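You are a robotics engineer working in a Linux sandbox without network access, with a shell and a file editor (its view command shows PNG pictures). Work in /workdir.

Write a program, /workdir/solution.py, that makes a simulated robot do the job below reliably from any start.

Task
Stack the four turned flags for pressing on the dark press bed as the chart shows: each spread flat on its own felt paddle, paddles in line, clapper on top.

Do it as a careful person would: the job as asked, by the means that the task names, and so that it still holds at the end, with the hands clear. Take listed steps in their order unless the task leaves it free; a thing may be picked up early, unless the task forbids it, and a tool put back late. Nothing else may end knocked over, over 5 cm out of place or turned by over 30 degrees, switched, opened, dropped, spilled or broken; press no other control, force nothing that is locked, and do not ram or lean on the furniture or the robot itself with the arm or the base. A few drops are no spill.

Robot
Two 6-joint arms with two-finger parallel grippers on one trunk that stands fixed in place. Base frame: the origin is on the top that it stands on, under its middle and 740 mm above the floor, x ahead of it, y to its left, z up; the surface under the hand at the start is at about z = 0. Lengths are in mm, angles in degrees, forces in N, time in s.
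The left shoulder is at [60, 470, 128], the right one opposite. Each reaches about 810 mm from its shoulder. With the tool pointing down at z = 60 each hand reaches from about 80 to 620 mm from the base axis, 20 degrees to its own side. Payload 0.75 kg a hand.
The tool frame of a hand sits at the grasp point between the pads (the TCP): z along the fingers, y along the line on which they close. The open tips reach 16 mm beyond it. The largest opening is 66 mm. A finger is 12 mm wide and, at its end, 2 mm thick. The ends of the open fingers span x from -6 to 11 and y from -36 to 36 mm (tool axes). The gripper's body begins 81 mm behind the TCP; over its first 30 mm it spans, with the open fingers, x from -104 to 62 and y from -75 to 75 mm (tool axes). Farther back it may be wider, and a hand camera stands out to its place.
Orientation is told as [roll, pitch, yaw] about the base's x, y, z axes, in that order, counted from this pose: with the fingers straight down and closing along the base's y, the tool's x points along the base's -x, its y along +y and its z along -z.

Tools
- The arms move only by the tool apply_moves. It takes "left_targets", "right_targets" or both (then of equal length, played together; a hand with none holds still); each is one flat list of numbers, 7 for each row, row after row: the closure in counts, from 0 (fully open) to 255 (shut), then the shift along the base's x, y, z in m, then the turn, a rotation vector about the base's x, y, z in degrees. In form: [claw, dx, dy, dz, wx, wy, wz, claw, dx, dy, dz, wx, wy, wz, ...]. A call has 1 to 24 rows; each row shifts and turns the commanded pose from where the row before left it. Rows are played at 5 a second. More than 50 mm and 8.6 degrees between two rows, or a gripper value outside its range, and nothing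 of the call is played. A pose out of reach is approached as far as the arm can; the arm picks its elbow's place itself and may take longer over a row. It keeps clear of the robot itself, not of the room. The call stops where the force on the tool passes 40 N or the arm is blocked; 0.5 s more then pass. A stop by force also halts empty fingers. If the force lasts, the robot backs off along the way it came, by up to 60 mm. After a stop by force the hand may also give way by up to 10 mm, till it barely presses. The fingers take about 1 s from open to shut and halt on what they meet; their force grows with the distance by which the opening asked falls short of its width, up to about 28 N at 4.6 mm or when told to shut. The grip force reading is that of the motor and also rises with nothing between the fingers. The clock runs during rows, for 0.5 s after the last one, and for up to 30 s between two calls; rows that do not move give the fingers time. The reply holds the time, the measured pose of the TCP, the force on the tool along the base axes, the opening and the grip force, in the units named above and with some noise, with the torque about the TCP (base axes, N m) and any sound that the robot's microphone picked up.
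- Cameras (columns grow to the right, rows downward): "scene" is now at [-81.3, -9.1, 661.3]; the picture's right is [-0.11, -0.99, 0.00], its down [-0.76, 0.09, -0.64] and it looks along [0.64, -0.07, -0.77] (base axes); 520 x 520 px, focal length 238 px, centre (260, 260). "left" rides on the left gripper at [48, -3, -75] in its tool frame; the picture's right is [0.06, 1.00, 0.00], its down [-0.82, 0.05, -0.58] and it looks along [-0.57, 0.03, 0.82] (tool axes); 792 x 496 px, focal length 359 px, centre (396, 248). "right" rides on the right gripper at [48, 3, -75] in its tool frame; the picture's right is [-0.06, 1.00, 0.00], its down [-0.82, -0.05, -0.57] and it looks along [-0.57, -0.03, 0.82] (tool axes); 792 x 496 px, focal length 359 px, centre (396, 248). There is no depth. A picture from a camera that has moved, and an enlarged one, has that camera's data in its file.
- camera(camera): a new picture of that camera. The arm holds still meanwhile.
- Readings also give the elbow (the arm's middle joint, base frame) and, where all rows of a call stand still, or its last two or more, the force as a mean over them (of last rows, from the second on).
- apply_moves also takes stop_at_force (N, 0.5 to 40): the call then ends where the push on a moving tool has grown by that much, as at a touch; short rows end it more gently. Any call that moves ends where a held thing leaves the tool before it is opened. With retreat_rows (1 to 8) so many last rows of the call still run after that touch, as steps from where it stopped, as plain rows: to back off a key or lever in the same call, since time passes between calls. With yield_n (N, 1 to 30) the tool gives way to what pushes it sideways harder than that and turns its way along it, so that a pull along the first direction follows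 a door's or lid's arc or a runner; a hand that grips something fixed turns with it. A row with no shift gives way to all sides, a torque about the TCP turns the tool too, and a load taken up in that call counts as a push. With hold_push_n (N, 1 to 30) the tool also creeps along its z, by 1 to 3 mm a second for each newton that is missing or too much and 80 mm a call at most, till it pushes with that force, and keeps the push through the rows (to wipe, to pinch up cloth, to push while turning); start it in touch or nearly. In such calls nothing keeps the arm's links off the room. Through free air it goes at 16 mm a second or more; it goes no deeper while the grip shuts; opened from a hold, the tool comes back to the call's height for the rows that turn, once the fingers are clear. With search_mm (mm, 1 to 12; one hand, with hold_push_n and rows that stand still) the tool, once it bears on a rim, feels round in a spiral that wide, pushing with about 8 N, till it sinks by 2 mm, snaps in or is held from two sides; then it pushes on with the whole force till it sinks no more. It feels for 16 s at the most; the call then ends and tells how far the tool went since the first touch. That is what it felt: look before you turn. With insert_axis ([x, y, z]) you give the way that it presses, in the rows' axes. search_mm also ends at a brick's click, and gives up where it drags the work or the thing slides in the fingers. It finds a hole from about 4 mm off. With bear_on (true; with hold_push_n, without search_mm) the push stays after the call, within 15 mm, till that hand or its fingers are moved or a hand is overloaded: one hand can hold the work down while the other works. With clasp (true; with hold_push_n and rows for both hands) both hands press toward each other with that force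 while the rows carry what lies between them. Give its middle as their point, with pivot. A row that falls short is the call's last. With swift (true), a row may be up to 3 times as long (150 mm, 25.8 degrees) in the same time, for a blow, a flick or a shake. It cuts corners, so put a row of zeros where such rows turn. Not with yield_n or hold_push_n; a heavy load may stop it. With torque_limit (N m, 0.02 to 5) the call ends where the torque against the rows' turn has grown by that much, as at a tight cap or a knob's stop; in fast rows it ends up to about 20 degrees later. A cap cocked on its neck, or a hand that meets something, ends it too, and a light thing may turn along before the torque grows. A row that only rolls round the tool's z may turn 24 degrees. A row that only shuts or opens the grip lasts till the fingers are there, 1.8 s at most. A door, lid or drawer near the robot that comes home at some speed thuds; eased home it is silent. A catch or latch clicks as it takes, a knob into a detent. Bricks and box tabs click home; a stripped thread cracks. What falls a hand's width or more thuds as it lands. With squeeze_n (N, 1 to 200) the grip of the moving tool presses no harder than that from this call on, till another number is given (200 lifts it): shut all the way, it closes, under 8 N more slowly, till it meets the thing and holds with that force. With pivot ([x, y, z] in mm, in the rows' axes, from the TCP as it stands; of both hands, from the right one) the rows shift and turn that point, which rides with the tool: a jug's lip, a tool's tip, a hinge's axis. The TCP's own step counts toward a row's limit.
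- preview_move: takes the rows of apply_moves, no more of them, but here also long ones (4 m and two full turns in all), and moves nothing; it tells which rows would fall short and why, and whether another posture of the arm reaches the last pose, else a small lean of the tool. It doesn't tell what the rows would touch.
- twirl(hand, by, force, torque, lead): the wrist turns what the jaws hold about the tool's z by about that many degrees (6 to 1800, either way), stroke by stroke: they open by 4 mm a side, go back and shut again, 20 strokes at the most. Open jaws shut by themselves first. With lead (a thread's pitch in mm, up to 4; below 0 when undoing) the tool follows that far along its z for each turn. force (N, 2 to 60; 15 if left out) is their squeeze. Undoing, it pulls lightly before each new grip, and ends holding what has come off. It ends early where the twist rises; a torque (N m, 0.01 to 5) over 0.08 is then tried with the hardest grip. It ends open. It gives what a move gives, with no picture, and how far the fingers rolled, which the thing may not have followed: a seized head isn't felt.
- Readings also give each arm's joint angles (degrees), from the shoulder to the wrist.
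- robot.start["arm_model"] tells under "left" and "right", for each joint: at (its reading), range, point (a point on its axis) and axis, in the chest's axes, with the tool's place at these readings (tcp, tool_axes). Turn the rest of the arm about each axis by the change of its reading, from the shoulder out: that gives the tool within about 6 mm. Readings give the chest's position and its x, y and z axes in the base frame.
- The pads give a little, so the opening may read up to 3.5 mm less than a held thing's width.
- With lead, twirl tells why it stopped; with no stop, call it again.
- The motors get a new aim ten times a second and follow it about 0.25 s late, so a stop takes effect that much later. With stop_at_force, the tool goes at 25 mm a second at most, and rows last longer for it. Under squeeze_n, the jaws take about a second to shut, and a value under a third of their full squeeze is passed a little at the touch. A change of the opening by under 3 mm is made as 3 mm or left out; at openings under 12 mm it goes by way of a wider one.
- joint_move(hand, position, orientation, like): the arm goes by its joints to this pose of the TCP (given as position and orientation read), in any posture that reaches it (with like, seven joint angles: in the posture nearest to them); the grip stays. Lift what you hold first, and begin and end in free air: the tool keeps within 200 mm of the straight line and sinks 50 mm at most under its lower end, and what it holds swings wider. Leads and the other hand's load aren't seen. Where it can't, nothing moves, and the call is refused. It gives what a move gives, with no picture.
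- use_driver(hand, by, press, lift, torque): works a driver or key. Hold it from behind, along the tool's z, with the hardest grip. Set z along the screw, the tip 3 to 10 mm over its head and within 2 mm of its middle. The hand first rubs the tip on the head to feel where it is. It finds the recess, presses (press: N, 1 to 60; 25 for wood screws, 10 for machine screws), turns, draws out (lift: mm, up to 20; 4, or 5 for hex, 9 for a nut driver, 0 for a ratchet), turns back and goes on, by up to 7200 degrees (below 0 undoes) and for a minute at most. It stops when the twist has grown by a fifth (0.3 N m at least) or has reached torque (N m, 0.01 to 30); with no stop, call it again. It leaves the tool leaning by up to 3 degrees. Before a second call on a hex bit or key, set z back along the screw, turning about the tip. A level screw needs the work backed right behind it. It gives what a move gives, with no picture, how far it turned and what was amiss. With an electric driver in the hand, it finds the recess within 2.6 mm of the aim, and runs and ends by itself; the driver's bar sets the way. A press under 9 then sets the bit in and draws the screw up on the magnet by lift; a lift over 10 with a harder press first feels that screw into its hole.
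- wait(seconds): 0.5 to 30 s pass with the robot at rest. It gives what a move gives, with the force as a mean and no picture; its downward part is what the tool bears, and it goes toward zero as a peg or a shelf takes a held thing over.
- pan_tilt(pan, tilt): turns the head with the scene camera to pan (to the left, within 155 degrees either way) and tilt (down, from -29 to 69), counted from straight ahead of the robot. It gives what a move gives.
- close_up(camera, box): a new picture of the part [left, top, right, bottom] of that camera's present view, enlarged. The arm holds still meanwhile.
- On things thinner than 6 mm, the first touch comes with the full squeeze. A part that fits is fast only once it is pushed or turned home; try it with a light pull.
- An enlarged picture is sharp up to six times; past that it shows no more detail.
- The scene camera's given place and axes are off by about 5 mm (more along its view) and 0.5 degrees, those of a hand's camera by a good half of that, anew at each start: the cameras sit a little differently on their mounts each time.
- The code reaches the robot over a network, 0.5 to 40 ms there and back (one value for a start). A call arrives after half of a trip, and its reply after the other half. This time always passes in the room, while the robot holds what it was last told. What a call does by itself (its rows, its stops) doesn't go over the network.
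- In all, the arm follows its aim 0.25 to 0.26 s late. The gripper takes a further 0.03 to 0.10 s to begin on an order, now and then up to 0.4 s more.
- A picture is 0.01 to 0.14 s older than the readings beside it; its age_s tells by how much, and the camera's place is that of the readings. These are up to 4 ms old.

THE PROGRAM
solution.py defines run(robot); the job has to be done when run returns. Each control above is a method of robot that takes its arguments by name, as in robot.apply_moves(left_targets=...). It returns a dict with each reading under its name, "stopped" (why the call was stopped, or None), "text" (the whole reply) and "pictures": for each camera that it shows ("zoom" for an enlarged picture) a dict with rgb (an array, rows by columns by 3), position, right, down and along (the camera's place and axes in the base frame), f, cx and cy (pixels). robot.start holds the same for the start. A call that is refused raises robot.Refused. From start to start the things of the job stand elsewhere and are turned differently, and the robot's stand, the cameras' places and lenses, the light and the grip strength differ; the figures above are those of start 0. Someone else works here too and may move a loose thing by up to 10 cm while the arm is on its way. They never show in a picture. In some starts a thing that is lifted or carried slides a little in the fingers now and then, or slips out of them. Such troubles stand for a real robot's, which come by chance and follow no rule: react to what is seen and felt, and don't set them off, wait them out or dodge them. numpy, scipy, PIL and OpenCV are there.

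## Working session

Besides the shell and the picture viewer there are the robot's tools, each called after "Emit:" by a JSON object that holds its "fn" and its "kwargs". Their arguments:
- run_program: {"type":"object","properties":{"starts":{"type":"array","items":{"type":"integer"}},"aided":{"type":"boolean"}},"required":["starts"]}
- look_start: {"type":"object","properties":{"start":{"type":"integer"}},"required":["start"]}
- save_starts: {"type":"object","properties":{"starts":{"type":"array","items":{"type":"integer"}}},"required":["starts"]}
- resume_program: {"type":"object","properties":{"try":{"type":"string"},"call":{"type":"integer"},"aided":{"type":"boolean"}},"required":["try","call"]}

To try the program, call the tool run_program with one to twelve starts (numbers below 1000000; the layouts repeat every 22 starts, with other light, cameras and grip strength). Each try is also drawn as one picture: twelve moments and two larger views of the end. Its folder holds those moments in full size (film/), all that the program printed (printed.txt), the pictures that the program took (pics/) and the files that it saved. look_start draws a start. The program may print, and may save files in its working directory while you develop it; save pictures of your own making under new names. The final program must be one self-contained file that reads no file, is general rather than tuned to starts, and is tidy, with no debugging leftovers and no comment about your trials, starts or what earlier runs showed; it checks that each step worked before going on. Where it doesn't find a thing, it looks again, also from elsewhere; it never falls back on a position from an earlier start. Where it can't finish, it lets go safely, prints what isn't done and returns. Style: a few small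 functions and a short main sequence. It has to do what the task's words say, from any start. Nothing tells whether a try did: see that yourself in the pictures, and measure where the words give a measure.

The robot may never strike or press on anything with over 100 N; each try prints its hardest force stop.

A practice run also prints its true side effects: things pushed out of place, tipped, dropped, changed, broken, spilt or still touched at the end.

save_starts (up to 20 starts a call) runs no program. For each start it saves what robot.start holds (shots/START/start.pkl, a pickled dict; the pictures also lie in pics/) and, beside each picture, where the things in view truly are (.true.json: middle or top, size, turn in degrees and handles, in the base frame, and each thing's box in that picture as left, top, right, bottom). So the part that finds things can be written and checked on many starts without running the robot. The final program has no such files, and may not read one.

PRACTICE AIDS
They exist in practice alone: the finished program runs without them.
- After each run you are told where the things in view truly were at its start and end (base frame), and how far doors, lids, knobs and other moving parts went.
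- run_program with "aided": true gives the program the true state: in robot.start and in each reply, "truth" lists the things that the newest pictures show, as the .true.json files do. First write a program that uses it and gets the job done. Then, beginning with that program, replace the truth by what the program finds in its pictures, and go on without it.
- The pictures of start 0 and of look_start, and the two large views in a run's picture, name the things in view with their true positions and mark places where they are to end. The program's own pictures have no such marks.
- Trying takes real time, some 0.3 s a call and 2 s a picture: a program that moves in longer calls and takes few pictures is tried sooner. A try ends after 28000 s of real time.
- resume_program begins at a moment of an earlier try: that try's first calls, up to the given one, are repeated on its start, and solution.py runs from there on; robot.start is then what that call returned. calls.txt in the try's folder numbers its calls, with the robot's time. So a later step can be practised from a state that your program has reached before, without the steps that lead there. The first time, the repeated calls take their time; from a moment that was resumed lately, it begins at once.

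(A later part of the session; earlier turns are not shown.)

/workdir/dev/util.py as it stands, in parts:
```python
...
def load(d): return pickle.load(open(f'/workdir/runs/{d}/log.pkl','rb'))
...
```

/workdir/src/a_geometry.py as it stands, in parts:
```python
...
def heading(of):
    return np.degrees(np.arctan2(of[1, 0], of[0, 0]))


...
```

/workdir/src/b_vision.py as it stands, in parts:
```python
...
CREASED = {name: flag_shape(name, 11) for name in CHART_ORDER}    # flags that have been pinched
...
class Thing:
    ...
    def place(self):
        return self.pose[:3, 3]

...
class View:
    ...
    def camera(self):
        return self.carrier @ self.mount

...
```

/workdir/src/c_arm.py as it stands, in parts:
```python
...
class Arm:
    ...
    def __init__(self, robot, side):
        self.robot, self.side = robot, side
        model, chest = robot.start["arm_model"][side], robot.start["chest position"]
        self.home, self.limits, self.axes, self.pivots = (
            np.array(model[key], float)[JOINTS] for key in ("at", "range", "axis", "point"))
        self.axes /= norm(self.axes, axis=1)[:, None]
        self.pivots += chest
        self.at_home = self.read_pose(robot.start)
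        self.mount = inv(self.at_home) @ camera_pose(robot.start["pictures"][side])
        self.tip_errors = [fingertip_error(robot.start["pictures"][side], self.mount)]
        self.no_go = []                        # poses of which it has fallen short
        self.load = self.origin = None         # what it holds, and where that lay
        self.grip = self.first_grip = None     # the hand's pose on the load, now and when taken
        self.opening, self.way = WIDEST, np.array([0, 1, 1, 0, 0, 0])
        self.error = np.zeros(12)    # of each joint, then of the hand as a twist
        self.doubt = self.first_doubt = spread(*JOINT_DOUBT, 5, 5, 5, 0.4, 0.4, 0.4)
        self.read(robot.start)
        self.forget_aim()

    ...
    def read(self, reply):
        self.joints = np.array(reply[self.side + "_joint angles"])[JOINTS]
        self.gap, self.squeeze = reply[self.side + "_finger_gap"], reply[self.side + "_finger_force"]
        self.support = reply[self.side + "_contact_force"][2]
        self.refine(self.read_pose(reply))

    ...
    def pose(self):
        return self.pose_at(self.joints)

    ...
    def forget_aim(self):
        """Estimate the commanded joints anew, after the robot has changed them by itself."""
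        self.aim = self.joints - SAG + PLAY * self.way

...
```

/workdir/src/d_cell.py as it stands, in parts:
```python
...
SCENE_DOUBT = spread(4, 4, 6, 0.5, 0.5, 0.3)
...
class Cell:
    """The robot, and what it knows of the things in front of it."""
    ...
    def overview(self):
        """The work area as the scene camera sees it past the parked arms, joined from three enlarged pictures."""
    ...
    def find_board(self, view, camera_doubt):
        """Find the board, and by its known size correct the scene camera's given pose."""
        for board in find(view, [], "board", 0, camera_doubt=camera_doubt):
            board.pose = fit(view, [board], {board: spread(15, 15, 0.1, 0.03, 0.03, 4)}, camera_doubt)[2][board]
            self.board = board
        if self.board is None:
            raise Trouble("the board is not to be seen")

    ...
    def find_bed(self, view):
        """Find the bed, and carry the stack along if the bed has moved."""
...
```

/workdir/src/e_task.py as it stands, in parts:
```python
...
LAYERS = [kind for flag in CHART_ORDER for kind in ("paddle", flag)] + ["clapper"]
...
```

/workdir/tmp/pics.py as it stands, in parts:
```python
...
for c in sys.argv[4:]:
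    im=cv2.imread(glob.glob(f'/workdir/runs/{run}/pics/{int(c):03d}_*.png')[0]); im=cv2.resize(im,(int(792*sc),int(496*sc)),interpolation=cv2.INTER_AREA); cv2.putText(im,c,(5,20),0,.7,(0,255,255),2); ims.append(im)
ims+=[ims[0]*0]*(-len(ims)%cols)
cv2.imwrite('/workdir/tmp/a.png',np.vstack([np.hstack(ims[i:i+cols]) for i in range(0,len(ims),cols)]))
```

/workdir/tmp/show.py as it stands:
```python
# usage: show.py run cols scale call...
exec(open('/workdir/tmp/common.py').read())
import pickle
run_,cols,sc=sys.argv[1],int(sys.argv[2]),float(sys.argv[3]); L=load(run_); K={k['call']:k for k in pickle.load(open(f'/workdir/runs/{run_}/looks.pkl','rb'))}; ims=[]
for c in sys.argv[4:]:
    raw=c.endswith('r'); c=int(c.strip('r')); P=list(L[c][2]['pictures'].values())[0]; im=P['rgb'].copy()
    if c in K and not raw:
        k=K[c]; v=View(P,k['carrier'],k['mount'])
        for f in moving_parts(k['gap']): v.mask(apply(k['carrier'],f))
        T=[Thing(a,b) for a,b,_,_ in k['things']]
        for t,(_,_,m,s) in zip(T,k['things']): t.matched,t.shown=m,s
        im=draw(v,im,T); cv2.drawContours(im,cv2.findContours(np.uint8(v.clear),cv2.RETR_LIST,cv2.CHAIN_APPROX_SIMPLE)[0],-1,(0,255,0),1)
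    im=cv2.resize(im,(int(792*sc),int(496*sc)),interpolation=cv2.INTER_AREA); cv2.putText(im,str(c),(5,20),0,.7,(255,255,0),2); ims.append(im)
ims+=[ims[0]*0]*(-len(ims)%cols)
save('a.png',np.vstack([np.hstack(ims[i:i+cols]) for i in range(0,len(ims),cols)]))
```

View /workdir/runs/061_start13557/film.png

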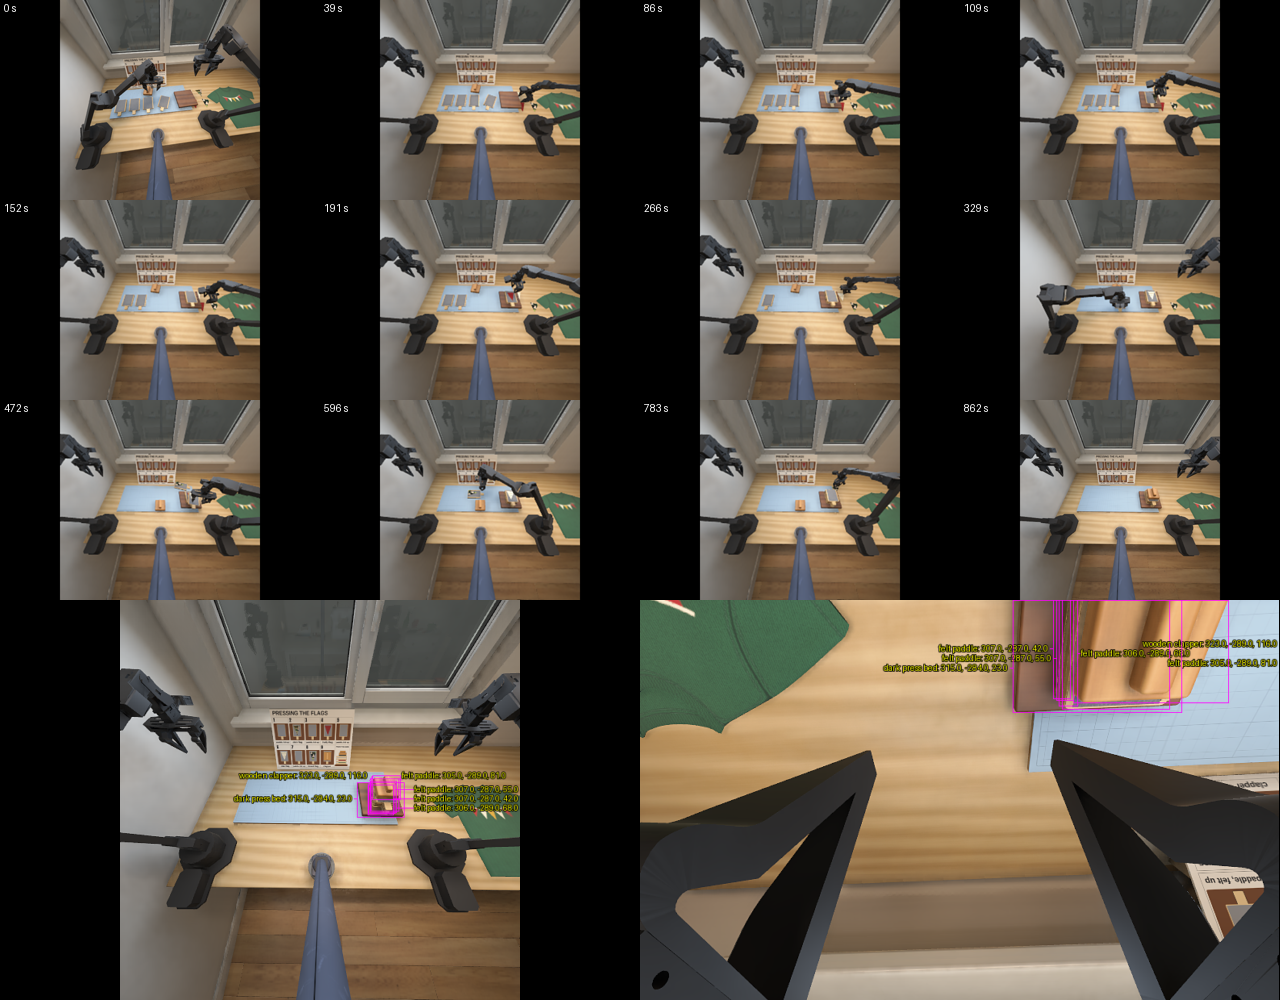

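```bash
cd /workdir && cat runs/061_start13335/pics/367_right.json | head -c 600; echo; cat > tmp/layers.py <<'E'
# layers.py size run:x:y:heading ... : top views of the stack each time the hand leaves it
import sys,glob,json,cv2,numpy as np
S=int(sys.argv[1]); rows=[]
for a in sys.argv[2:]:
    run,x,y,h=a.split(':'); x,y,h=float(x),float(y),np.radians(float(h)+90); c=np.array([x,y])+18*np.array([np.cos(h),np.sin(h)])
    P=[(f,json.load(open(f))) for f in sorted(glob.glob(f'/workdir/runs/{run}/pics/*.json'))]
    near=[('right' in f) and np.linalg.norm(np.array(j['position'][:2])+60*np.array(j['along'][:2])-c)<150 and abs(j['position'][1]-c[1])<125 for f,j in P]+[False]
    ims=[]
    for i,(f,j) in enumerate(P):
        if near[i] and not near[i+1]:
            g=np.linspace(95,-95,S); u,v=np.meshgrid(g,g)
            z=max(min(j['position'][2]-140,100),45)
            W=np.stack([c[0]+v*np.cos(h)-u*np.sin(h),c[1]+v*np.sin(h)+u*np.cos(h),0*u+z],-1)-j['position']
            d=W@j['along']; m=[(W@j[k]/d*j['f']+j[q]).astype('f') for k,q in(('right','cx'),('down','cy'))]
            im=cv2.remap(cv2.imread(f[:-4]+'png'),*m,cv2.INTER_LINEAR); cv2.putText(im,f.split('/')[-1][:3],(2,12),0,.4,(0,255,255),1); ims.append(im)
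    cv2.putText(ims[0],run[9:],(2,S-5),0,.5,(0,255,255),1); rows.append(ims)
n=min(max(map(len,rows)),11); out=[]
for r in rows:
    for k in range(0,len(r),n): q=r[k:k+n]; out.append(np.hstack(q+[q[0]*0]*(n-len(q))))
cv2.imwrite('/workdir/tmp/a.png',np.vstack(out))
E
python3 tmp/layers.py 140 061_start13002:308:-291:-79 061_start13113:339:-214:-102 061_start13224:320:-256:-132 061_start13335:307:-247:-76 061_start13446:380:-266:-73 061_start13557:306:-288:-90 061_start13668:326:-237:-110 061_start13779:372:-262:-71 061_start13890:317:-220:-101 061_start14001:313:-223:-78
```

```text
{"position": [275.3, -246.1, 280.5], "right": [-0.2043, 0.9788, -0.0151], "down": [0.7883, 0.1737, 0.5902], "along": [0.5803, 0.1087, -0.8071], "f": 359.4, "cx": 396.0, "cy": 248.0, "age_s": 0.051}
```

View /workdir/tmp/a.png

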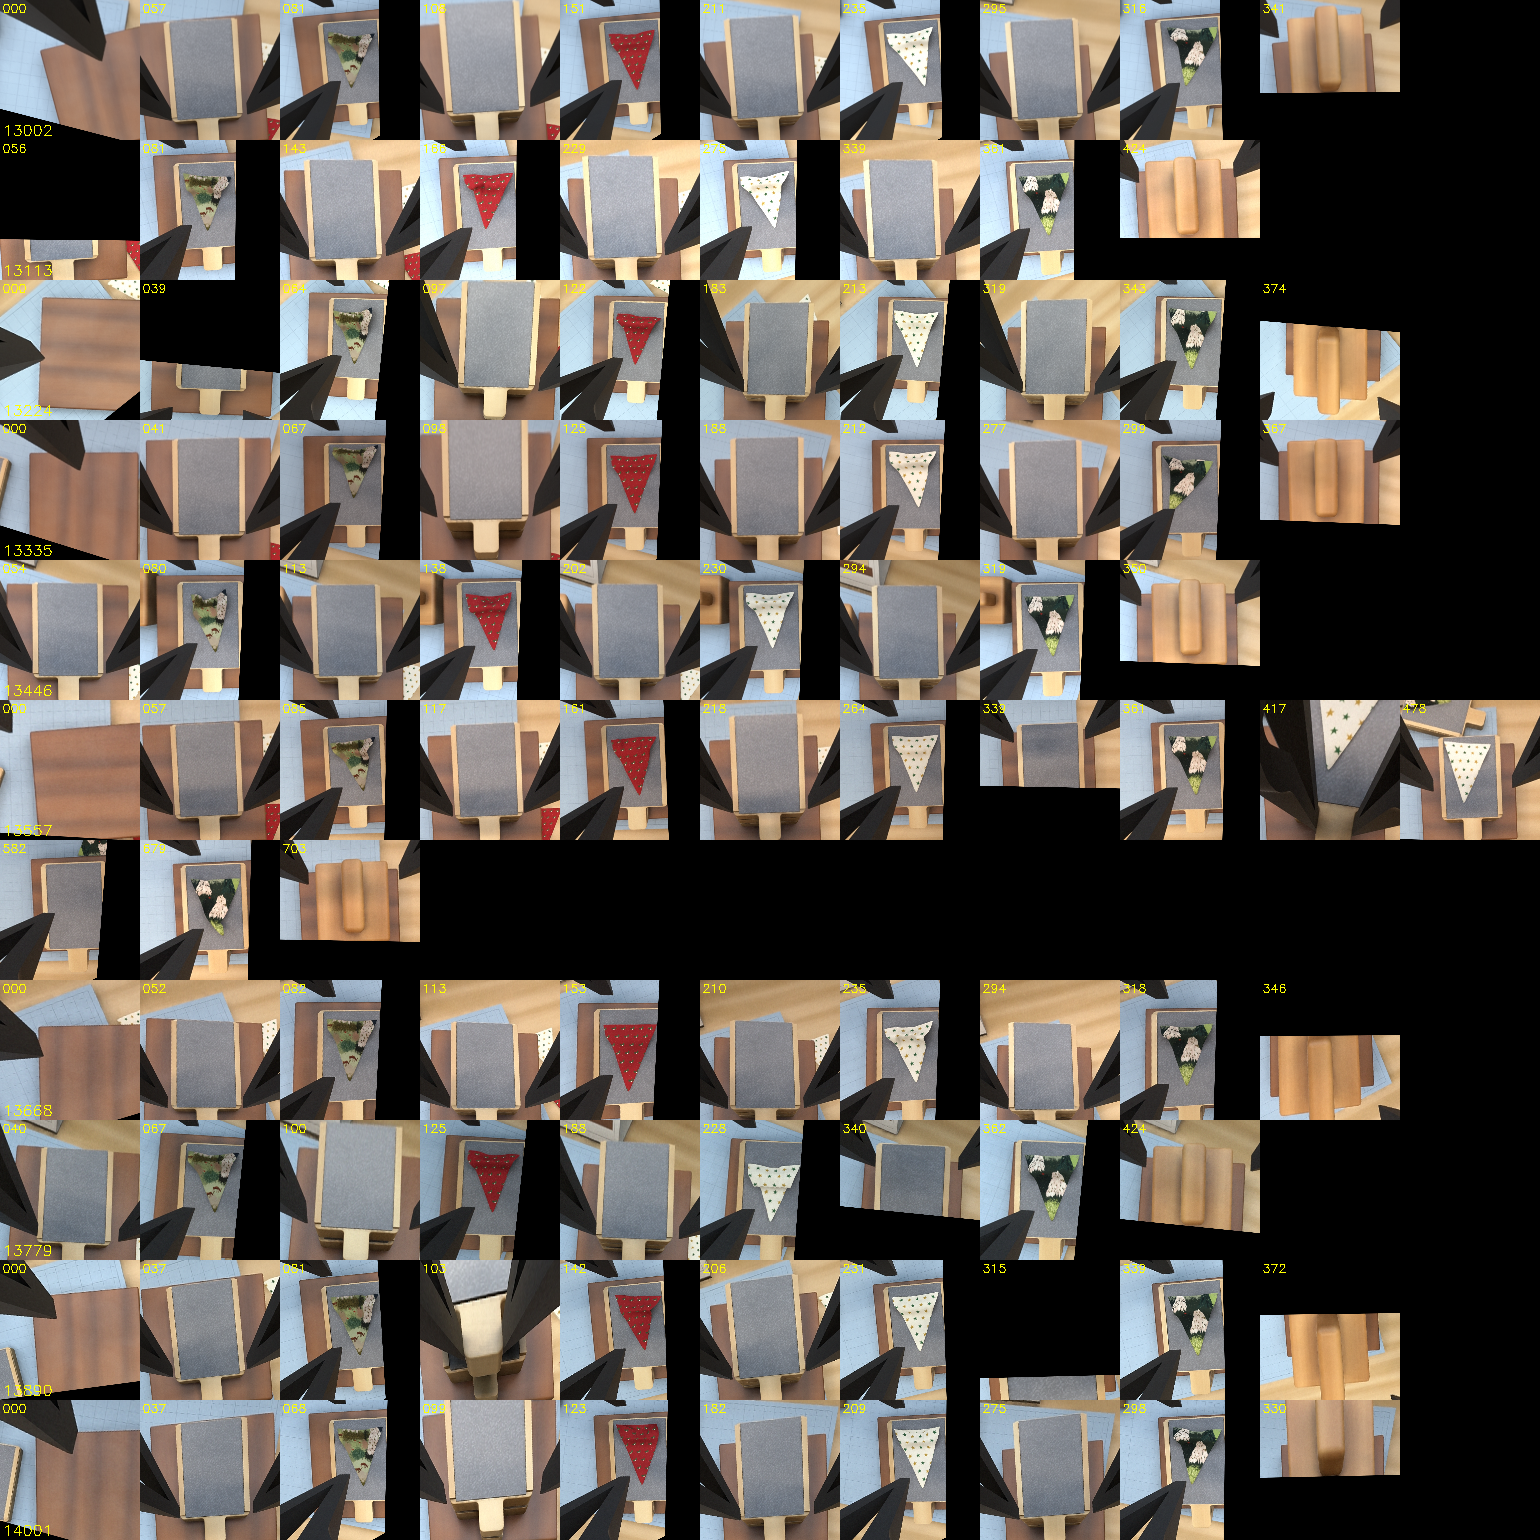

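```bash
cd /workdir && ls runs/061_start13779/pics | grep png | awk -F_ '$1>=188 && $1<=345' | tr '\n' ' '; echo; ls runs/061_start13335/pics | grep png | awk -F_ '$1>=277' | tr '\n' ' '; cat > tmp/crop.py <<'E'
# crop.py cols run:pic:l,t,r,b ...
import sys,glob,cv2,numpy as np
cols=int(sys.argv[1]); ims=[]
for a in sys.argv[2:]:
    run,c,*b=a.split(':'); im=cv2.imread(glob.glob(f'/workdir/runs/{run}/pics/{int(c):03d}_*.png')[0])
    if b: l,t,r,d=map(int,b[0].split(',')); im=im[t:d,l:r]
    im=cv2.resize(im,(400,300),interpolation=cv2.INTER_CUBIC); cv2.putText(im,run[9:]+' '+c,(5,20),0,.6,(0,255,255),2); ims.append(im)
ims+=[ims[0]*0]*(-len(ims)%cols)
cv2.imwrite('/workdir/tmp/a.png',np.vstack([np.hstack(ims[i:i+cols]) for i in range(0,len(ims),cols)]))
E
```

```text
188_right.png 192_right.png 194_right.png 205_right.png 207_right.png 214_right.png 216_right.png 218_right.png 228_right.png 232_left.png 234_left.png 239_left.png 243_left.png 245_left.png 255_left.png 259_zoom.png 260_zoom.png 261_zoom.png 264_right.png 266_right.png 272_right.png 274_right.png 278_right.png 291_right.png 293_right.png 295_right.png 307_right.png 309_right.png 312_right.png 323_right.png 325_right.png 327_right.png 340_right.png 343_right.png 345_right.png 
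277_right.png 280_right.png 282_right.png 291_right.png 293_right.png 299_right.png 304_left.png 306_left.png 312_left.png 316_left.png 321_left.png 336_left.png 339_zoom.png 340_zoom.png 341_zoom.png 343_right.png 345_right.png 351_right.png 354_right.png 358_right.png 367_right.png 370_zoom.png 371_zoom.png 372_zoom.png 
```

```bash
cd /workdir && A=061_start13779; B=061_start13335; python3 tmp/crop.py 4 $A:205:150,150,650,496 $A:207:150,150,650,496 $A:214:200,180,600,480 $A:218:200,180,600,480 $A:228:200,180,600,480 $A:260 $A:291 $A:312 $A:327 $B:293:150,150,650,496 $B:299:200,180,600,480 $B:340 $B:371 $B:372 $B:358 $B:367
```

```text
(no output)
```

View /workdir/tmp/a.png

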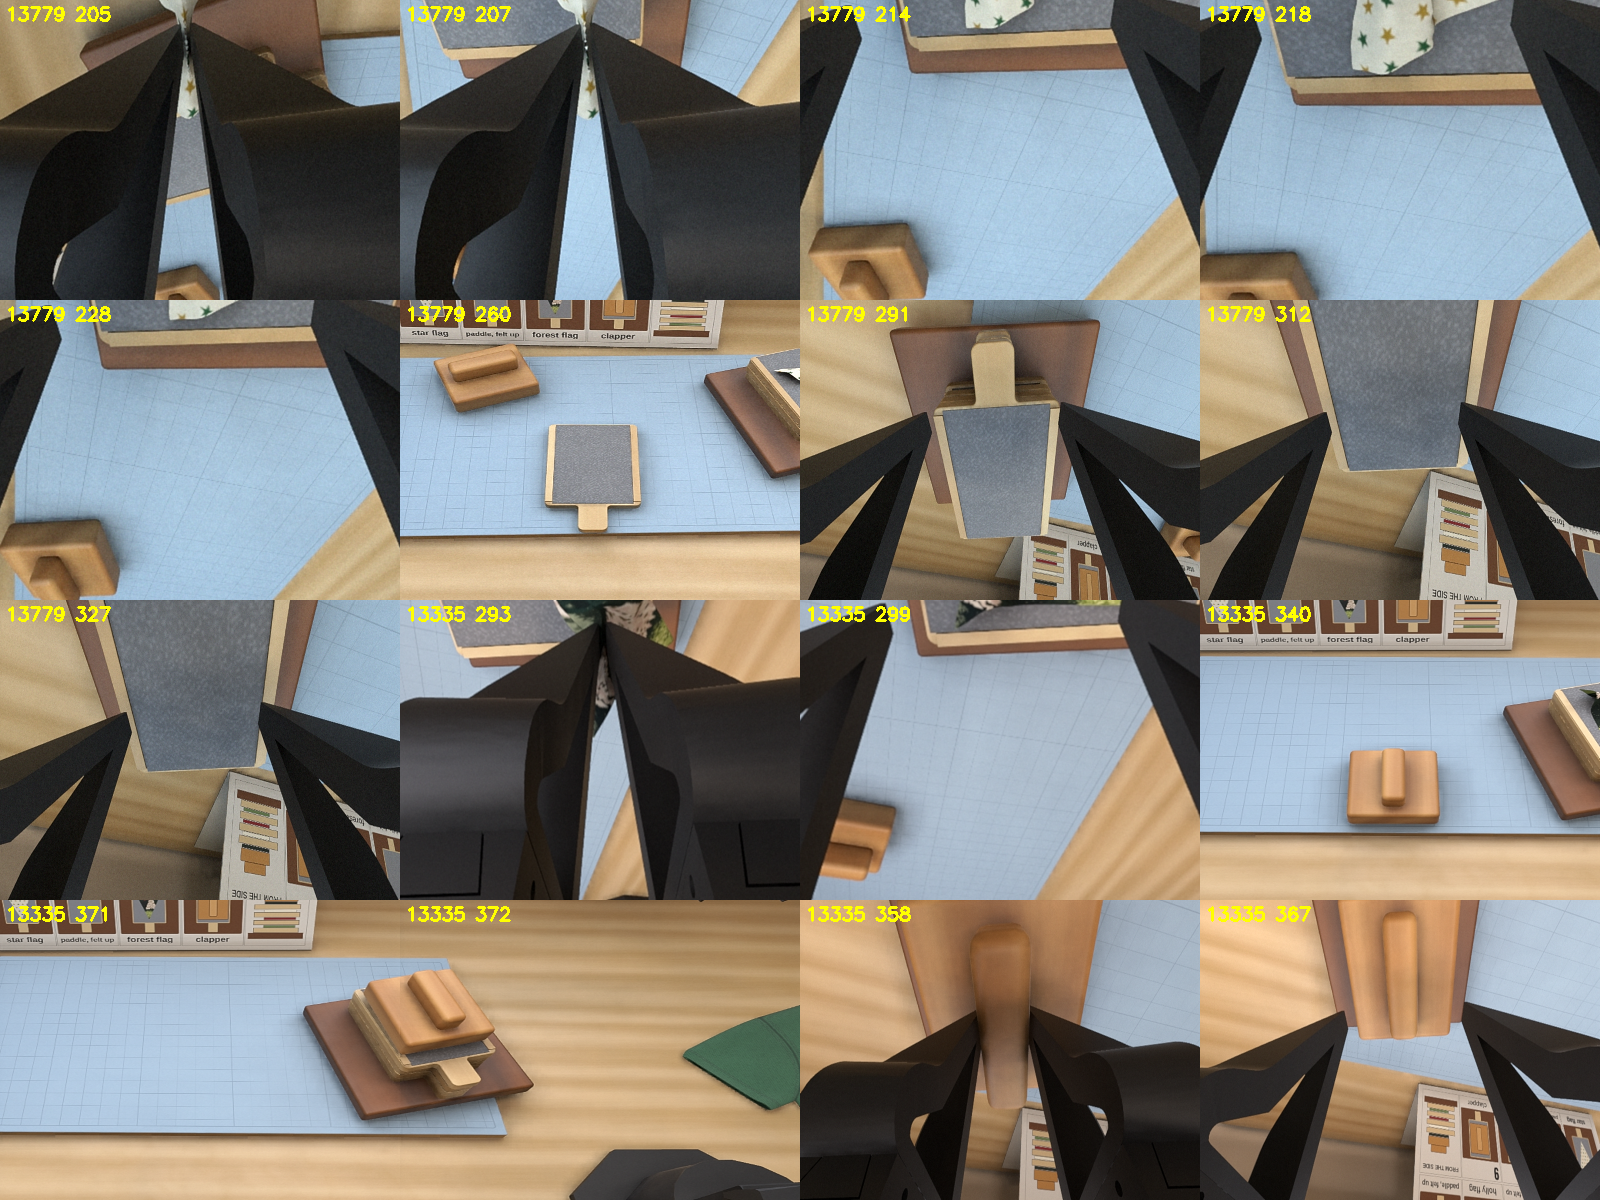

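```bash
cd /workdir && A=061_start13779; B=061_start13335; U=230,0,570,255; python3 tmp/crop.py 4 $A:205:$U $A:207:$U $A:214:$U $A:218:$U $A:228:$U $A:261:0,100,260,295 $A:278 $A:340 $B:291:$U $B:293:$U $B:299:$U $B:371:300,60,520,225
```

```text
(no output)
```

View /workdir/tmp/a.png

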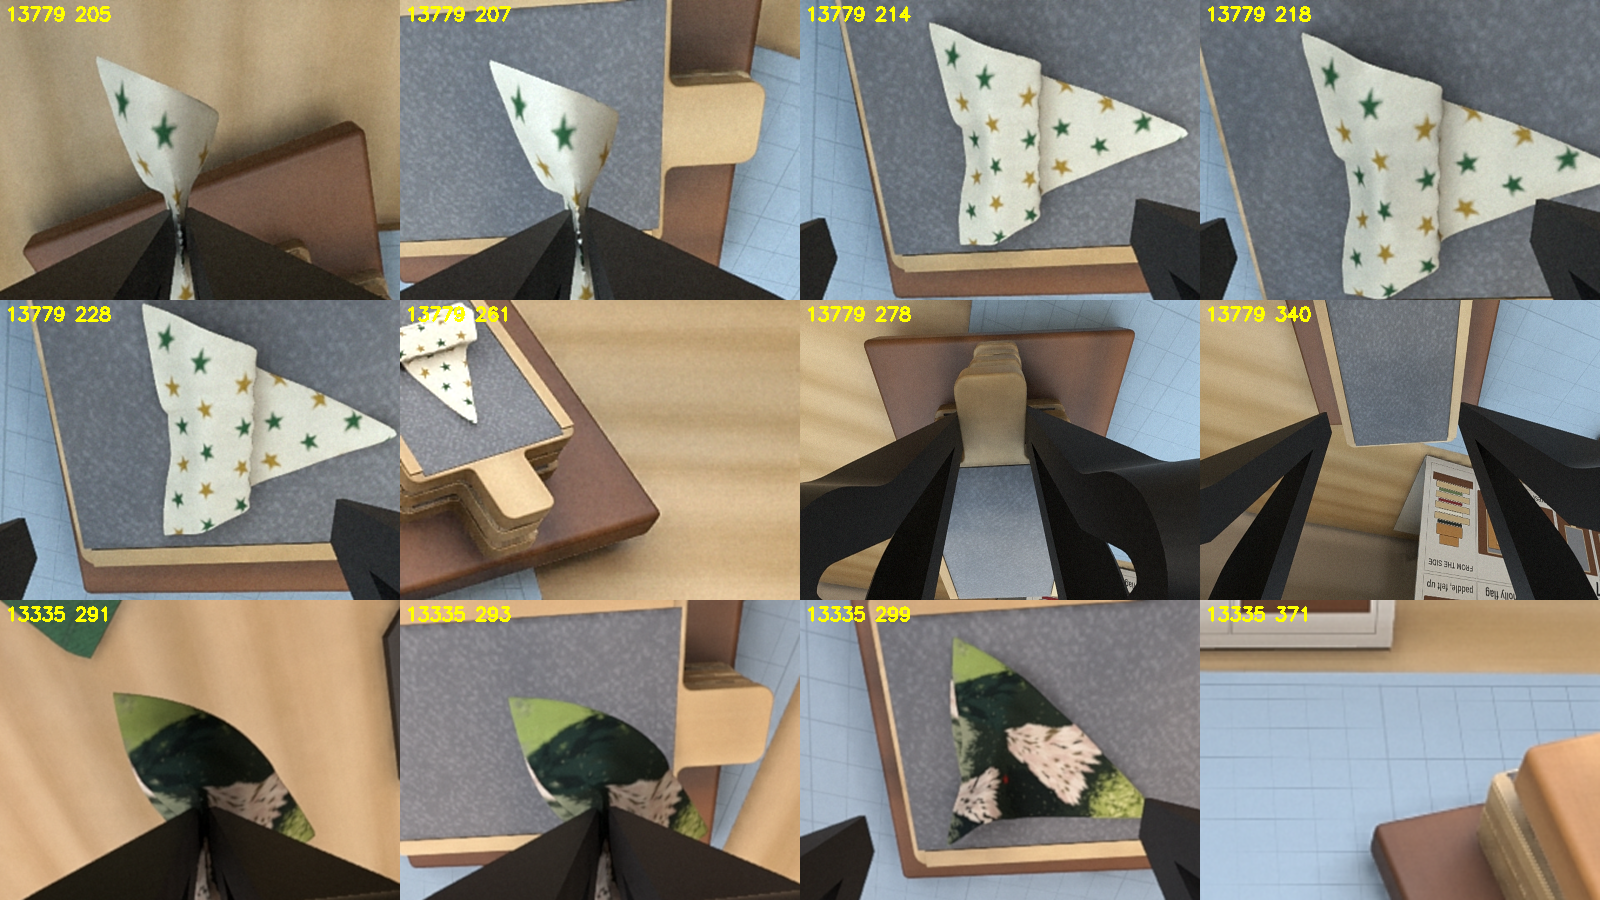

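```bash
cd /workdir && grep -E "RES|length|smooth|xx|move_flag|survey|DONE|inspect|slide" runs/059_start12223/dev.txt | awk '$1>=170 && $1<=350' | cut -c1-130; grep -E "RES|length|smooth" runs/059_start12445/dev.txt | head -9 | cut -c1-130; cat tmp/hl2.py
```

```text
175 t249 DONE paddle 5
175 t249 move_flag right star (392 -396 -0|1 t0.0) grip (10 0 16|90 t0.0) to (385 -276 73|-0 t0.0)
198 t280   length 77 (14 -2 11|8 t0.0)
198 t280   RES star [[51, -25, 30], [29, 35, 22], [-43, -10, 13]] 0.89 40/66
198 t280   length 77 (14 -2 11|8 t0.0)
198 t280 smooth star
200 t281   length 77 (14 -2 11|8 t0.0)
200 t281   RES star [[51, -25, 30], [29, 35, 22], [-43, -10, 13]] 0.89 40/66
202 t282   length 77 (14 -2 11|9 t0.0)
202 t282   RES star [[51, -25, 30], [29, 35, 22], [-43, -10, 13]] 0.89 35/62
213 t303   length 85 (28 17 11|7 t0.0)
213 t303   RES star [[48, -25, 96], [43, 32, 82], [-43, -16, 57]] 1.0 18/61
213 t303 move_flag right star (398 -259 73|7 t0.0) grip (10 0 16|90 t0.0) to (383 -276 73|-0 t0.0)
215 t304   length 87 (34 1 11|18 t0.0)
215 t304   RES star [[57, -6, 109], [54, 51, 95], [-33, 5, 69]] 1.0 19/60
218 t306   length 50 (35 -5 11|11 t0.0)
218 t306   RES star [[72, -17, 55], [56, 41, 45], [-19, -22, 18]] 1.0 38/57
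218 t306   length 50 (35 -5 11|11 t0.0)
218 t306 smooth star
220 t307   length 48 (38 21 11|-24 t0.0)
220 t307   RES star [[68, -30, 100], [58, 31, 87], [-24, -23, 64]] 0.97 25/65
220 t307 move_flag right star (408 -255 73|-24 t0.0) grip (10 0 16|90 t0.0) to (383 -276 73|-0 t0.0)
222 t310   length 0 
222 t310   xx locate the star is not where it was
222 t310   xx move_flag the star is not where it was
222 t310   xx add_layer the star is not where it was
227 t315   length 0 
227 t315   length 0 
227 t315 survey stack 5 boa(349 41 -0|0 t0.0) bed(361 -273 12|0 t0.0) pad(369 -273 36|0 t0.0) dee(390 -271 47|3 t0.0) pad(369 -276
227 t315 move_flag right star (436 -404 -0|3 t0.0) grip (10 0 16|90 t0.0) to (384 -277 73|-0 t0.0)
251 t355   RES star [[48, -35, 14], [40, 34, 14], [-45, 4, 13]] 0.97 62/66
251 t355   length 88 (15 -1 11|-4 t0.0)
251 t355 DONE star 6
312 t422 DONE paddle 7
312 t422 move_flag right forest (259 -526 -0|-17 t0.0) grip (10 0 16|90 t0.0) to (385 -276 86|0 t0.0)
334 t453   RES forest [[44, -37, 13], [37, 35, 25], [-43, -6, 13]] 0.93 55/66
334 t453   length 82 (14 -2 11|4 t0.0)
334 t453 smooth forest
336 t454   RES forest [[44, -37, 13], [37, 35, 25], [-43, -6, 13]] 0.93 59/66
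338 t455   RES forest [[44, -37, 13], [37, 35, 25], [-43, -6, 13]] 0.93 53/61
64 t122   length 72 (8 1 11|3 t0.0)
64 t122   RES deer [[40, -35, 16], [37, 34, 13], [-43, -2, 13]] 0.91 46/66
64 t122   length 72 (8 1 11|3 t0.0)
64 t122 smooth deer
66 t123   length 72 (8 0 11|3 t0.0)
66 t123   RES deer [[40, -35, 16], [37, 34, 13], [-43, -2, 13]] 0.91 46/66
68 t125   length 72 (9 1 11|5 t0.0)
68 t125   RES deer [[40, -35, 16], [37, 34, 13], [-43, -2, 13]] 0.91 33/58
78 t135   RES deer [[34, -35, 15], [37, 33, 13], [-45, -3, 12]] 1.0 54/66
import sys,pickle,glob,numpy as np,re
exec(open('/workdir/src/a_geometry.py').read()); exec(open('/workdir/src/b_vision.py').read())
s=open('/workdir/dev/hook.py').read(); exec(s[:s.index('class Log')])
for d in sorted(sum([glob.glob(f'/workdir/runs/{p}*') for p in sys.argv[1:]],[])):
    L=pickle.load(open(d+'/log.pkl','rb')); res={}
    for i,(n,k,r) in enumerate(L):
        if not r.get('pictures'): continue
        T=true_things(r); P=[t for t in T if t.kind in('paddle','clapper') and t.place[2]>30 and t.place[2]<100]
        for t in T:
            if t.kind in CHART_ORDER and 40<t.place[2]<95:
                C=np.array(t.raw['own_corners'][:3]); ln=norm((C[0]+C[1])/2-C[2])
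                over=[p for p in P if norm((p.place-t.place)[:2])<60 and -1<p.place[2]-t.place[2]<45]
                e=res.setdefault(t.kind,{})
                if not over and 'a' not in e: e['a']=ln
                elif over and min(p.place[2] for p in over)-t.place[2]<4: e['b']=(ln,t.raw['lies_open'])
    print(d[18:].replace('_start',''),*['%s%.0f>%s'%(k[0],v.get('a',0),'%.0f/%.2f'%v['b'] if 'b' in v else '?') for k,v in res.items()])
```

Emit:
{"fn": "save_starts", "kwargs": {"starts": [13779,13335]}}

```text
shots/13779: start.pkl, pics/000_scene.true.json, pics/000_right.true.json, pics/000_left.true.json
shots/13335: start.pkl, pics/000_scene.true.json, pics/000_right.true.json, pics/000_left.true.json
```

```bash
cd /workdir && cat > tmp/p2c.py <<'E'
import sys,glob
run=sys.argv[1]; pics=sorted(f.split('/')[-1] for f in glob.glob(f'/workdir/runs/{run}/pics/*.png') if not f.split('/')[-1].startswith('000'))
calls=[l.split() for l in open(f'/workdir/runs/{run}/calls.txt')]; cam=[c for c in calls if c[-1] in('camera','close_up')]
print(len(pics),len(cam),[(p,c[0]) for p,c in zip(pics,cam) if p[:3] in sys.argv[2:]])
E
python3 tmp/p2c.py 061_start13779 207 214 216 218 228; python3 tmp/p2c.py 061_start13335 293 299 341 343 358 367
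cat > tmp/mkres2.py <<'E'
# resume state from the truth: mkres2.py START LAYERS_DONE
import sys,base64,zlib
st,n=sys.argv[1],int(sys.argv[2])
open('/workdir/dev/e18.py','w').write('import base64,zlib\nSTATE=%r\nN=%d\n'%(base64.b64encode(zlib.compress(open(f'/workdir/shots/{st}/start.pkl','rb').read())),n)+'''
S=pickle.loads(zlib.decompress(base64.b64decode(STATE))); _init=Cell.__init__
def init(c,robot):
    robot.start=S; _init(c,robot); r=robot.wait(seconds=0.5)
    for a in (c.left,c.right): a.read(r); a.forget_aim(); a.opening=66 if a.gap>60 else a.gap
    v=c.overview(); c.find_board(v,SCENE_DOUBT); c.scene_camera=v.carrier; c.find_bed(v)
    robot.camera(camera='scene'); T=LOG.T; bed=[t for t in T if t.kind=='bed'][0]
    shift=pose(*(c.bed.place-bed.place)*(1,1,0))
    P=sorted([t for t in T if t.kind=='paddle' and t.place[2]>30],key=lambda t:t.place[2])
    for i,k in enumerate(LAYERS[:N]):
        p=shift@P[i//2].pose
        if k=='paddle': c.stack.append(Thing(k,p))
        else:
            F=[t for t in T if t.kind==k]
            c.stack.append(Thing(k,pose(*(shift@F[0].pose)[:2,3],p[2,3]+10.7,heading(F[0].pose)) if F else p@pose(13,z=10.7),CREASED[k]))
    c.pinched=set(LAYERS[1:N+1:2]); c.bed_pushed=42
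Cell.__init__=init
''')
E
```

```text
96 96 [('207_right.png', '180'), ('214_right.png', '186'), ('216_right.png', '188'), ('218_right.png', '190'), ('228_right.png', '200')]
86 86 [('293_right.png', '259'), ('299_right.png', '265'), ('341_zoom.png', '304'), ('343_right.png', '306'), ('358_right.png', '320'), ('367_right.png', '329')]
```

```bash
cd /workdir && python3 tmp/show.py 059_start12223 3 0.6 202 213 215 218 220 222; awk '$1>=202 && $1<=213' runs/059_start12223/dev.txt | cut -c1-120 | grep -v "look\|RES\|length"
```

```text
204 t285     move r (394 -276 100|98 t0.0) n1 [ 0.3  0.2 -0.1  0.   0.1 -0.2] F [0. 0. 3.]
205 t286       step (394 -276 95|98 t0.0) [ 0.3 -0.8  0.2] Fz 3.5
206 t287       step (394 -276 93|98 t0.0) [ 0.2 -0.5  0.3] Fz 3.8
207 t288       step (394 -276 91|98 t0.0) [ 0.3 -0.4  0.5] Fz 3.6
208 t288       step (394 -276 89|98 t0.0) [ 0.  -0.4 -1.1] Fz 7.3
209 t290     press (394 -276 90|98 t0.2) gap 20.0 F [-4.2, -2.1, 1.4]
211 t297     move r (394 -276 151|98 t0.4) n1 [-1.2  0.1 -0.3  0.3 -0.3 -0. ] F [ 0. -0. -5.]
213 t303   seated False [15.1 17.1  0.   0.   0.   7.3]
213 t303   seated False [15.1 17.1  0.   0.   0.   7.3]
213 t303 move_flag right star (398 -259 73|7 t0.0) grip (10 0 16|90 t0.0) to (383 -276 73|-0 t0.0)
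```

View /workdir/tmp/a.png

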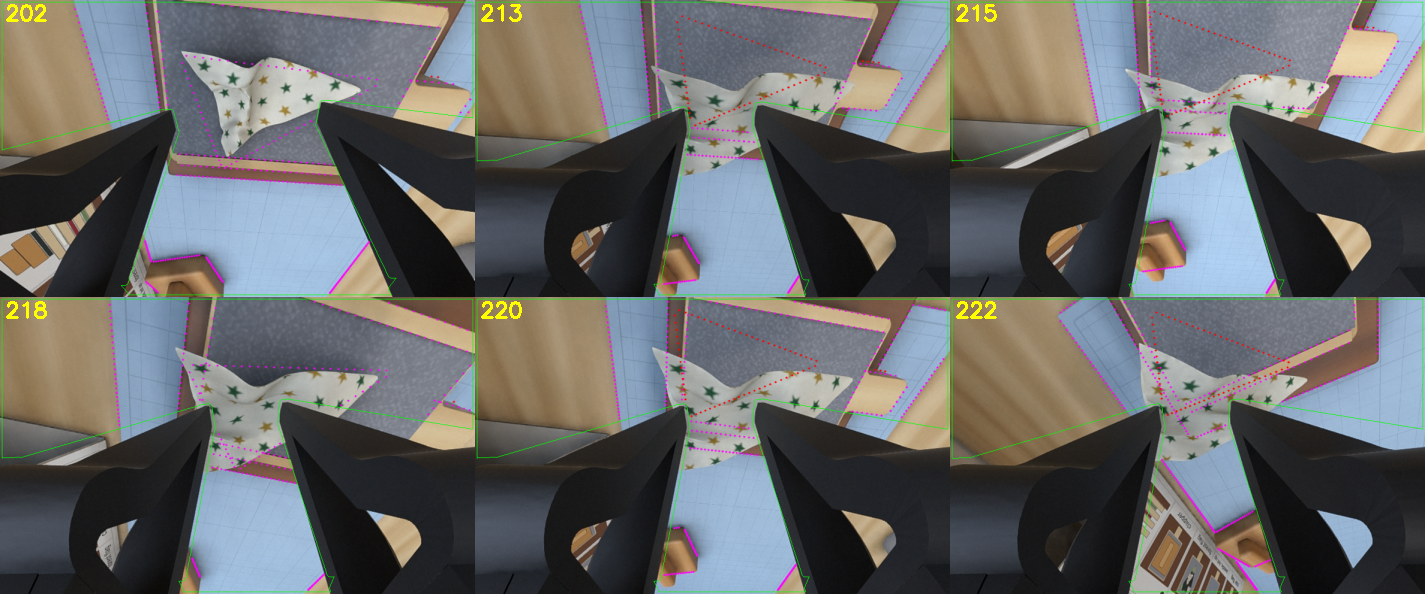

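```bash
cd /workdir && python3 - <<'E'
exec(open('/workdir/tmp/common.py').read())
for d in sorted(glob.glob('/workdir/runs/05[5-9]*')):
    L=load(d[14:]) 
    for i,(n,k,r) in enumerate(L):
        if n=='apply_moves' and len(k.get('right_targets',[]))==7 and k['right_targets'][0]==108 and 'squeeze_n' in k:
            print(d[14:],i,[(L[j][2]['right_finger_gap'],L[j][2]['right_finger_force'],L[j][2]['right_contact_force'][2]) for j in (i-1,i,i+1,i+2)])
E
```

```text
055_start1003 323 [(20.0, 0.0, 2.5), (37.8, 0.1, 1.1), (38.1, 0.1, -4.5), (65.9, 0.2, 0.1)]
055_start6105 270 [(19.8, 0.5, 3.8), (37.8, 0.0, 2.1), (37.8, 0.0, -4.4), (65.7, 0.0, -5.2)]
056_start9001 65 [(19.6, 0.0, 3.9), (37.2, 0.0, 5.0), (37.6, 0.1, -6.1), (65.6, 0.1, -5.2)]
056_start9304 87 [(20.2, 0.1, 5.7), (38.0, 0.0, 1.8), (38.2, 0.1, -5.9), (65.9, 0.1, -4.0)]
057_start10232 70 [(20.0, 0.1, 1.9), (37.6, 0.0, 5.4), (38.1, 0.1, -5.0), (66.0, 0.0, 0.7)]
058_start10010 16 [(19.5, 0.1, 3.6), (37.4, 0.0, 1.0), (37.4, 0.2, -5.4), (65.5, 0.1, -3.5)]
058_start10010 31 [(19.5, 0.0, 0.6), (38.2, 0.0, -0.1), (38.6, 0.1, -4.3), (65.9, 0.1, -3.9)]
059_start10010 219 [(19.5, 0.0, 3.9), (38.2, 0.1, 1.1), (38.6, 0.1, -5.6), (65.5, 0.0, -3.0)]
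059_start12223 210 [(20.0, 0.1, 1.4), (30.8, 0.0, 1.0), (30.8, 0.0, -4.6), (31.5, 0.0, 0.9)]
059_start12223 349 [(20.5, 0.0, 3.1), (37.5, 0.0, 2.0), (37.5, 0.0, -5.2), (65.5, 0.1, -0.3)]
059_start12445 75 [(19.9, 0.8, 3.3), (37.8, 0.1, 1.4), (37.9, 0.1, -4.8), (65.9, 0.1, -5.7)]
059_start12445 216 [(19.9, 0.0, 3.4), (37.4, 0.2, 4.0), (37.9, 0.0, -4.3), (65.9, 0.0, -4.8)]
059_start12667 188 [(19.2, 0.0, 1.3), (38.1, 0.0, 0.9), (38.5, 0.1, -4.6), (65.9, 0.1, -4.5)]
059_start12667 359 [(19.2, 0.0, 4.0), (37.7, 0.1, 0.9), (38.1, 0.1, -4.3), (65.9, 0.1, -5.4)]
```

```bash
cd /workdir && cat > solution.py <<'E'
import numpy as np
def run(robot):
    def c(g): return round(255*(1-g/66))
    def show(w):
        r=robot.camera(camera='right'); print(w,r.get('right_finger_gap'),[(t['own_corners'][:3],t['lies_open']) for t in r['truth'] if 'star' in t['name']])
    show('start')
    r=robot.apply_moves(right_targets=[c(23),0,0,0,0,0,0],squeeze_n=200); print(r['right_finger_gap']); show('slack')
    r=robot.apply_moves(right_targets=[c(23),0,0,.006,0,0,0]+[c(23),0,0,.012,0,0,0]*4); show('up')
    r=robot.apply_moves(right_targets=[0,0,0,0,0,0,0],squeeze_n=200); print(r['right_finger_gap']); show('open')
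E
```

```text
(no output)
```

Emit:
{"fn": "resume_program", "kwargs": {"try": "059_start12223", "call": 210, "aided": true}}

```text
start 12223: the program ran to its end; ended at 305 s after 7 calls; force stops 0; side effects: turned star is still touched; picture: runs/063_start12223/film.png
truly, at the start (base frame, mm): felt paddle middle [290.0, -62.0, 19.0], turned -90.0 degrees; felt paddle middle [291.0, 68.0, 19.0], turned -90.0 degrees; felt paddle middle [321.0, 221.0, 19.0], turned 94.0 degrees; felt paddle middle [251.0, 384.0, 19.0], turned -108.0 degrees; turned deer flag middle [394.0, -505.0, 1.0], its own corners [[420.0, -543.0, 1.0], [420.0, -467.0, 1.0], [320.0, -505.0, 1.0], [320.0, -505.0, 1.0]], 100% lying open; turned holly flag middle [267.0, -396.0, 1.0], its own corners [[291.0, -435.0, 1.0], [294.0, -360.0, 1.0], [194.0, -393.0, 0.0], [194.0, -393.0, 0.0]], 100% lying open; turned star flag middle [395.0, -394.0, 1.0], its own corners [[422.0, -432.0, 1.0], [421.0, -356.0, 1.0], [322.0, -394.0, 0.0], [322.0, -394.0, 0.0]], 100% lying open; turned forest flag middle [259.0, -521.0, 1.0], its own corners [[272.0, -564.0, 1.0], [296.0, -493.0, 1.0], [189.0, -499.0, 0.0], [189.0, -499.0, 0.0]], 100% lying open; wooden clapper middle [452.0, 55.0, 40.0], turned -161.0 degrees; dark press bed middle [364.0, -302.0, 23.0], turned 177.0 degrees; blue project board middle [351.0, 33.0, 6.0], turned -90.0 degrees; pressing chart middle [625.0, 50.0, 133.0], turned -90.0 degrees
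truly, at the end (base frame, mm): felt paddle middle [351.0, -272.0, 42.0], turned -91.0 degrees; felt paddle middle [351.0, -273.0, 55.0], turned -91.0 degrees; felt paddle middle [351.0, -274.0, 68.0], turned -91.0 degrees; felt paddle middle [252.0, 394.0, 19.0], turned -108.0 degrees; turned star flag middle [390.0, -277.0, 117.0], its own corners [[420.0, -296.0, 133.0], [411.0, -243.0, 121.0], [324.0, -291.0, 101.0], [324.0, -291.0, 101.0]], 99% lying open; turned forest flag middle [259.0, -521.0, 1.0], its own corners [[272.0, -564.0, 1.0], [296.0, -493.0, 1.0], [189.0, -499.0, 0.0], [189.0, -499.0, 0.0]], 100% lying open; wooden clapper middle [452.0, 65.0, 40.0], turned -161.0 degrees; dark press bed middle [359.0, -270.0, 23.0], turned 180.0 degrees; blue project board middle [351.0, 43.0, 6.0], turned -90.0 degrees; pressing chart middle [625.0, 50.0, 133.0], turned -90.0 degrees
start None [([[417.0, -299.0, 96.0], [412.0, -242.0, 84.0], [321.0, -291.0, 73.0]], 1.0)]
20.8
slack None [([[418.0, -290.0, 89.0], [408.0, -246.0, 92.0], [326.0, -295.0, 73.0]], 0.89)]
up None [([[420.0, -290.0, 126.0], [408.0, -241.0, 119.0], [326.0, -294.0, 106.0]], 0.97)]
31.5
open None [([[420.0, -296.0, 133.0], [411.0, -243.0, 121.0], [324.0, -291.0, 101.0]], 0.99)]
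```

```bash
cd /workdir && cat > solution.py <<'E'
import numpy as np
def run(robot):
    def c(g): return round(255*(1-g/66))
    def show(w):
        r=robot.camera(camera='right'); print(w,[(t['own_corners'][:3],t['lies_open']) for t in r['truth'] if 'star' in t['name']])
    g=9
    r=robot.apply_moves(right_targets=[c(23),0,0,.006,0,0,0]+[c(23),0,0,.012,0,0,0]*1); show('up')
    r=robot.apply_moves(right_targets=[c(g),0,0,0,0,0,0],squeeze_n=200); print(r['right_finger_gap']); show('slack')
    r=robot.apply_moves(right_targets=[c(g),0,0,.012,0,0,0]*2); show('up')
    r=robot.apply_moves(right_targets=[c(g),0,0,.04,0,0,0,c(g),0,0,-.04,0,0,0]*2); show('shake')
    r=robot.apply_moves(right_targets=[0,0,0,0,0,0,0],squeeze_n=200); print(r['right_finger_gap']); show('open')
    robot.wait(seconds=3); show('wait')
E
```

```text
(no output)
```

Emit:
{"fn": "resume_program", "kwargs": {"try": "059_start12223", "call": 210, "aided": true}}

```text
start 12223: the program ran to its end; ended at 311 s after 12 calls; force stops 0; side effects: turned star is still touched; picture: runs/064_start12223/film.png
truly, at the start (base frame, mm): felt paddle middle [290.0, -62.0, 19.0], turned -90.0 degrees; felt paddle middle [291.0, 68.0, 19.0], turned -90.0 degrees; felt paddle middle [321.0, 221.0, 19.0], turned 94.0 degrees; felt paddle middle [251.0, 384.0, 19.0], turned -108.0 degrees; turned deer flag middle [394.0, -505.0, 1.0], its own corners [[420.0, -543.0, 1.0], [420.0, -467.0, 1.0], [320.0, -505.0, 1.0], [320.0, -505.0, 1.0]], 100% lying open; turned holly flag middle [267.0, -396.0, 1.0], its own corners [[291.0, -435.0, 1.0], [294.0, -360.0, 1.0], [194.0, -393.0, 0.0], [194.0, -393.0, 0.0]], 100% lying open; turned star flag middle [395.0, -394.0, 1.0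], its own corners [[422.0, -432.0, 1.0], [421.0, -356.0, 1.0], [322.0, -394.0, 0.0], [322.0, -394.0, 0.0]], 100% lying open; turned forest flag middle [259.0, -521.0, 1.0], its own corners [[272.0, -564.0, 1.0], [296.0, -493.0, 1.0], [189.0, -499.0, 0.0], [189.0, -499.0, 0.0]], 100% lying open; wooden clapper middle [452.0, 55.0, 40.0], turned -161.0 degrees; dark press bed middle [364.0, -302.0, 23.0], turned 177.0 degrees; blue project board middle [351.0, 33.0, 6.0], turned -90.0 degrees; pressing chart middle [625.0, 50.0, 133.0], turned -90.0 degrees
truly, at the end (base frame, mm): felt paddle middle [351.0, -272.0, 42.0], turned -91.0 degrees; felt paddle middle [351.0, -273.0, 55.0], turned -91.0 degrees; felt paddle middle [351.0, -274.0, 68.0], turned -91.0 degrees; felt paddle middle [252.0, 394.0, 19.0], turned -108.0 degrees; turned star flag middle [390.0, -276.0, 107.0], its own corners [[424.0, -292.0, 103.0], [412.0, -242.0, 114.0], [327.0, -290.0, 93.0], [327.0, -290.0, 93.0]], 100% lying open; turned forest flag middle [259.0, -521.0, 1.0], its own corners [[272.0, -564.0, 1.0], [296.0, -493.0, 1.0], [189.0, -499.0, 0.0], [189.0, -499.0, 0.0]], 100% lying open; wooden clapper middle [452.0, 65.0, 40.0], turned -161.0 degrees; dark press bed middle [359.0, -270.0, 23.0], turned 180.0 degrees; blue project board middle [351.0, 43.0, 6.0], turned -90.0 degrees; pressing chart middle [625.0, 50.0, 133.0], turned -90.0 degrees
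up [([[417.0, -290.0, 96.0], [405.0, -242.0, 87.0], [326.0, -297.0, 74.0]], 0.88)]
7.8
slack [([[408.0, -286.0, 104.0], [404.0, -246.0, 93.0], [333.0, -297.0, 73.0]], 0.75)]
up [([[409.0, -286.0, 119.0], [404.0, -244.0, 107.0], [334.0, -297.0, 91.0]], 0.78)]
shake [([[411.0, -287.0, 130.0], [406.0, -244.0, 120.0], [337.0, -296.0, 100.0]], 0.79)]
31.2
open [([[424.0, -291.0, 103.0], [412.0, -242.0, 114.0], [327.0, -290.0, 93.0]], 1.0)]
wait [([[424.0, -292.0, 103.0], [412.0, -242.0, 114.0], [327.0, -290.0, 93.0]], 1.0)]
```

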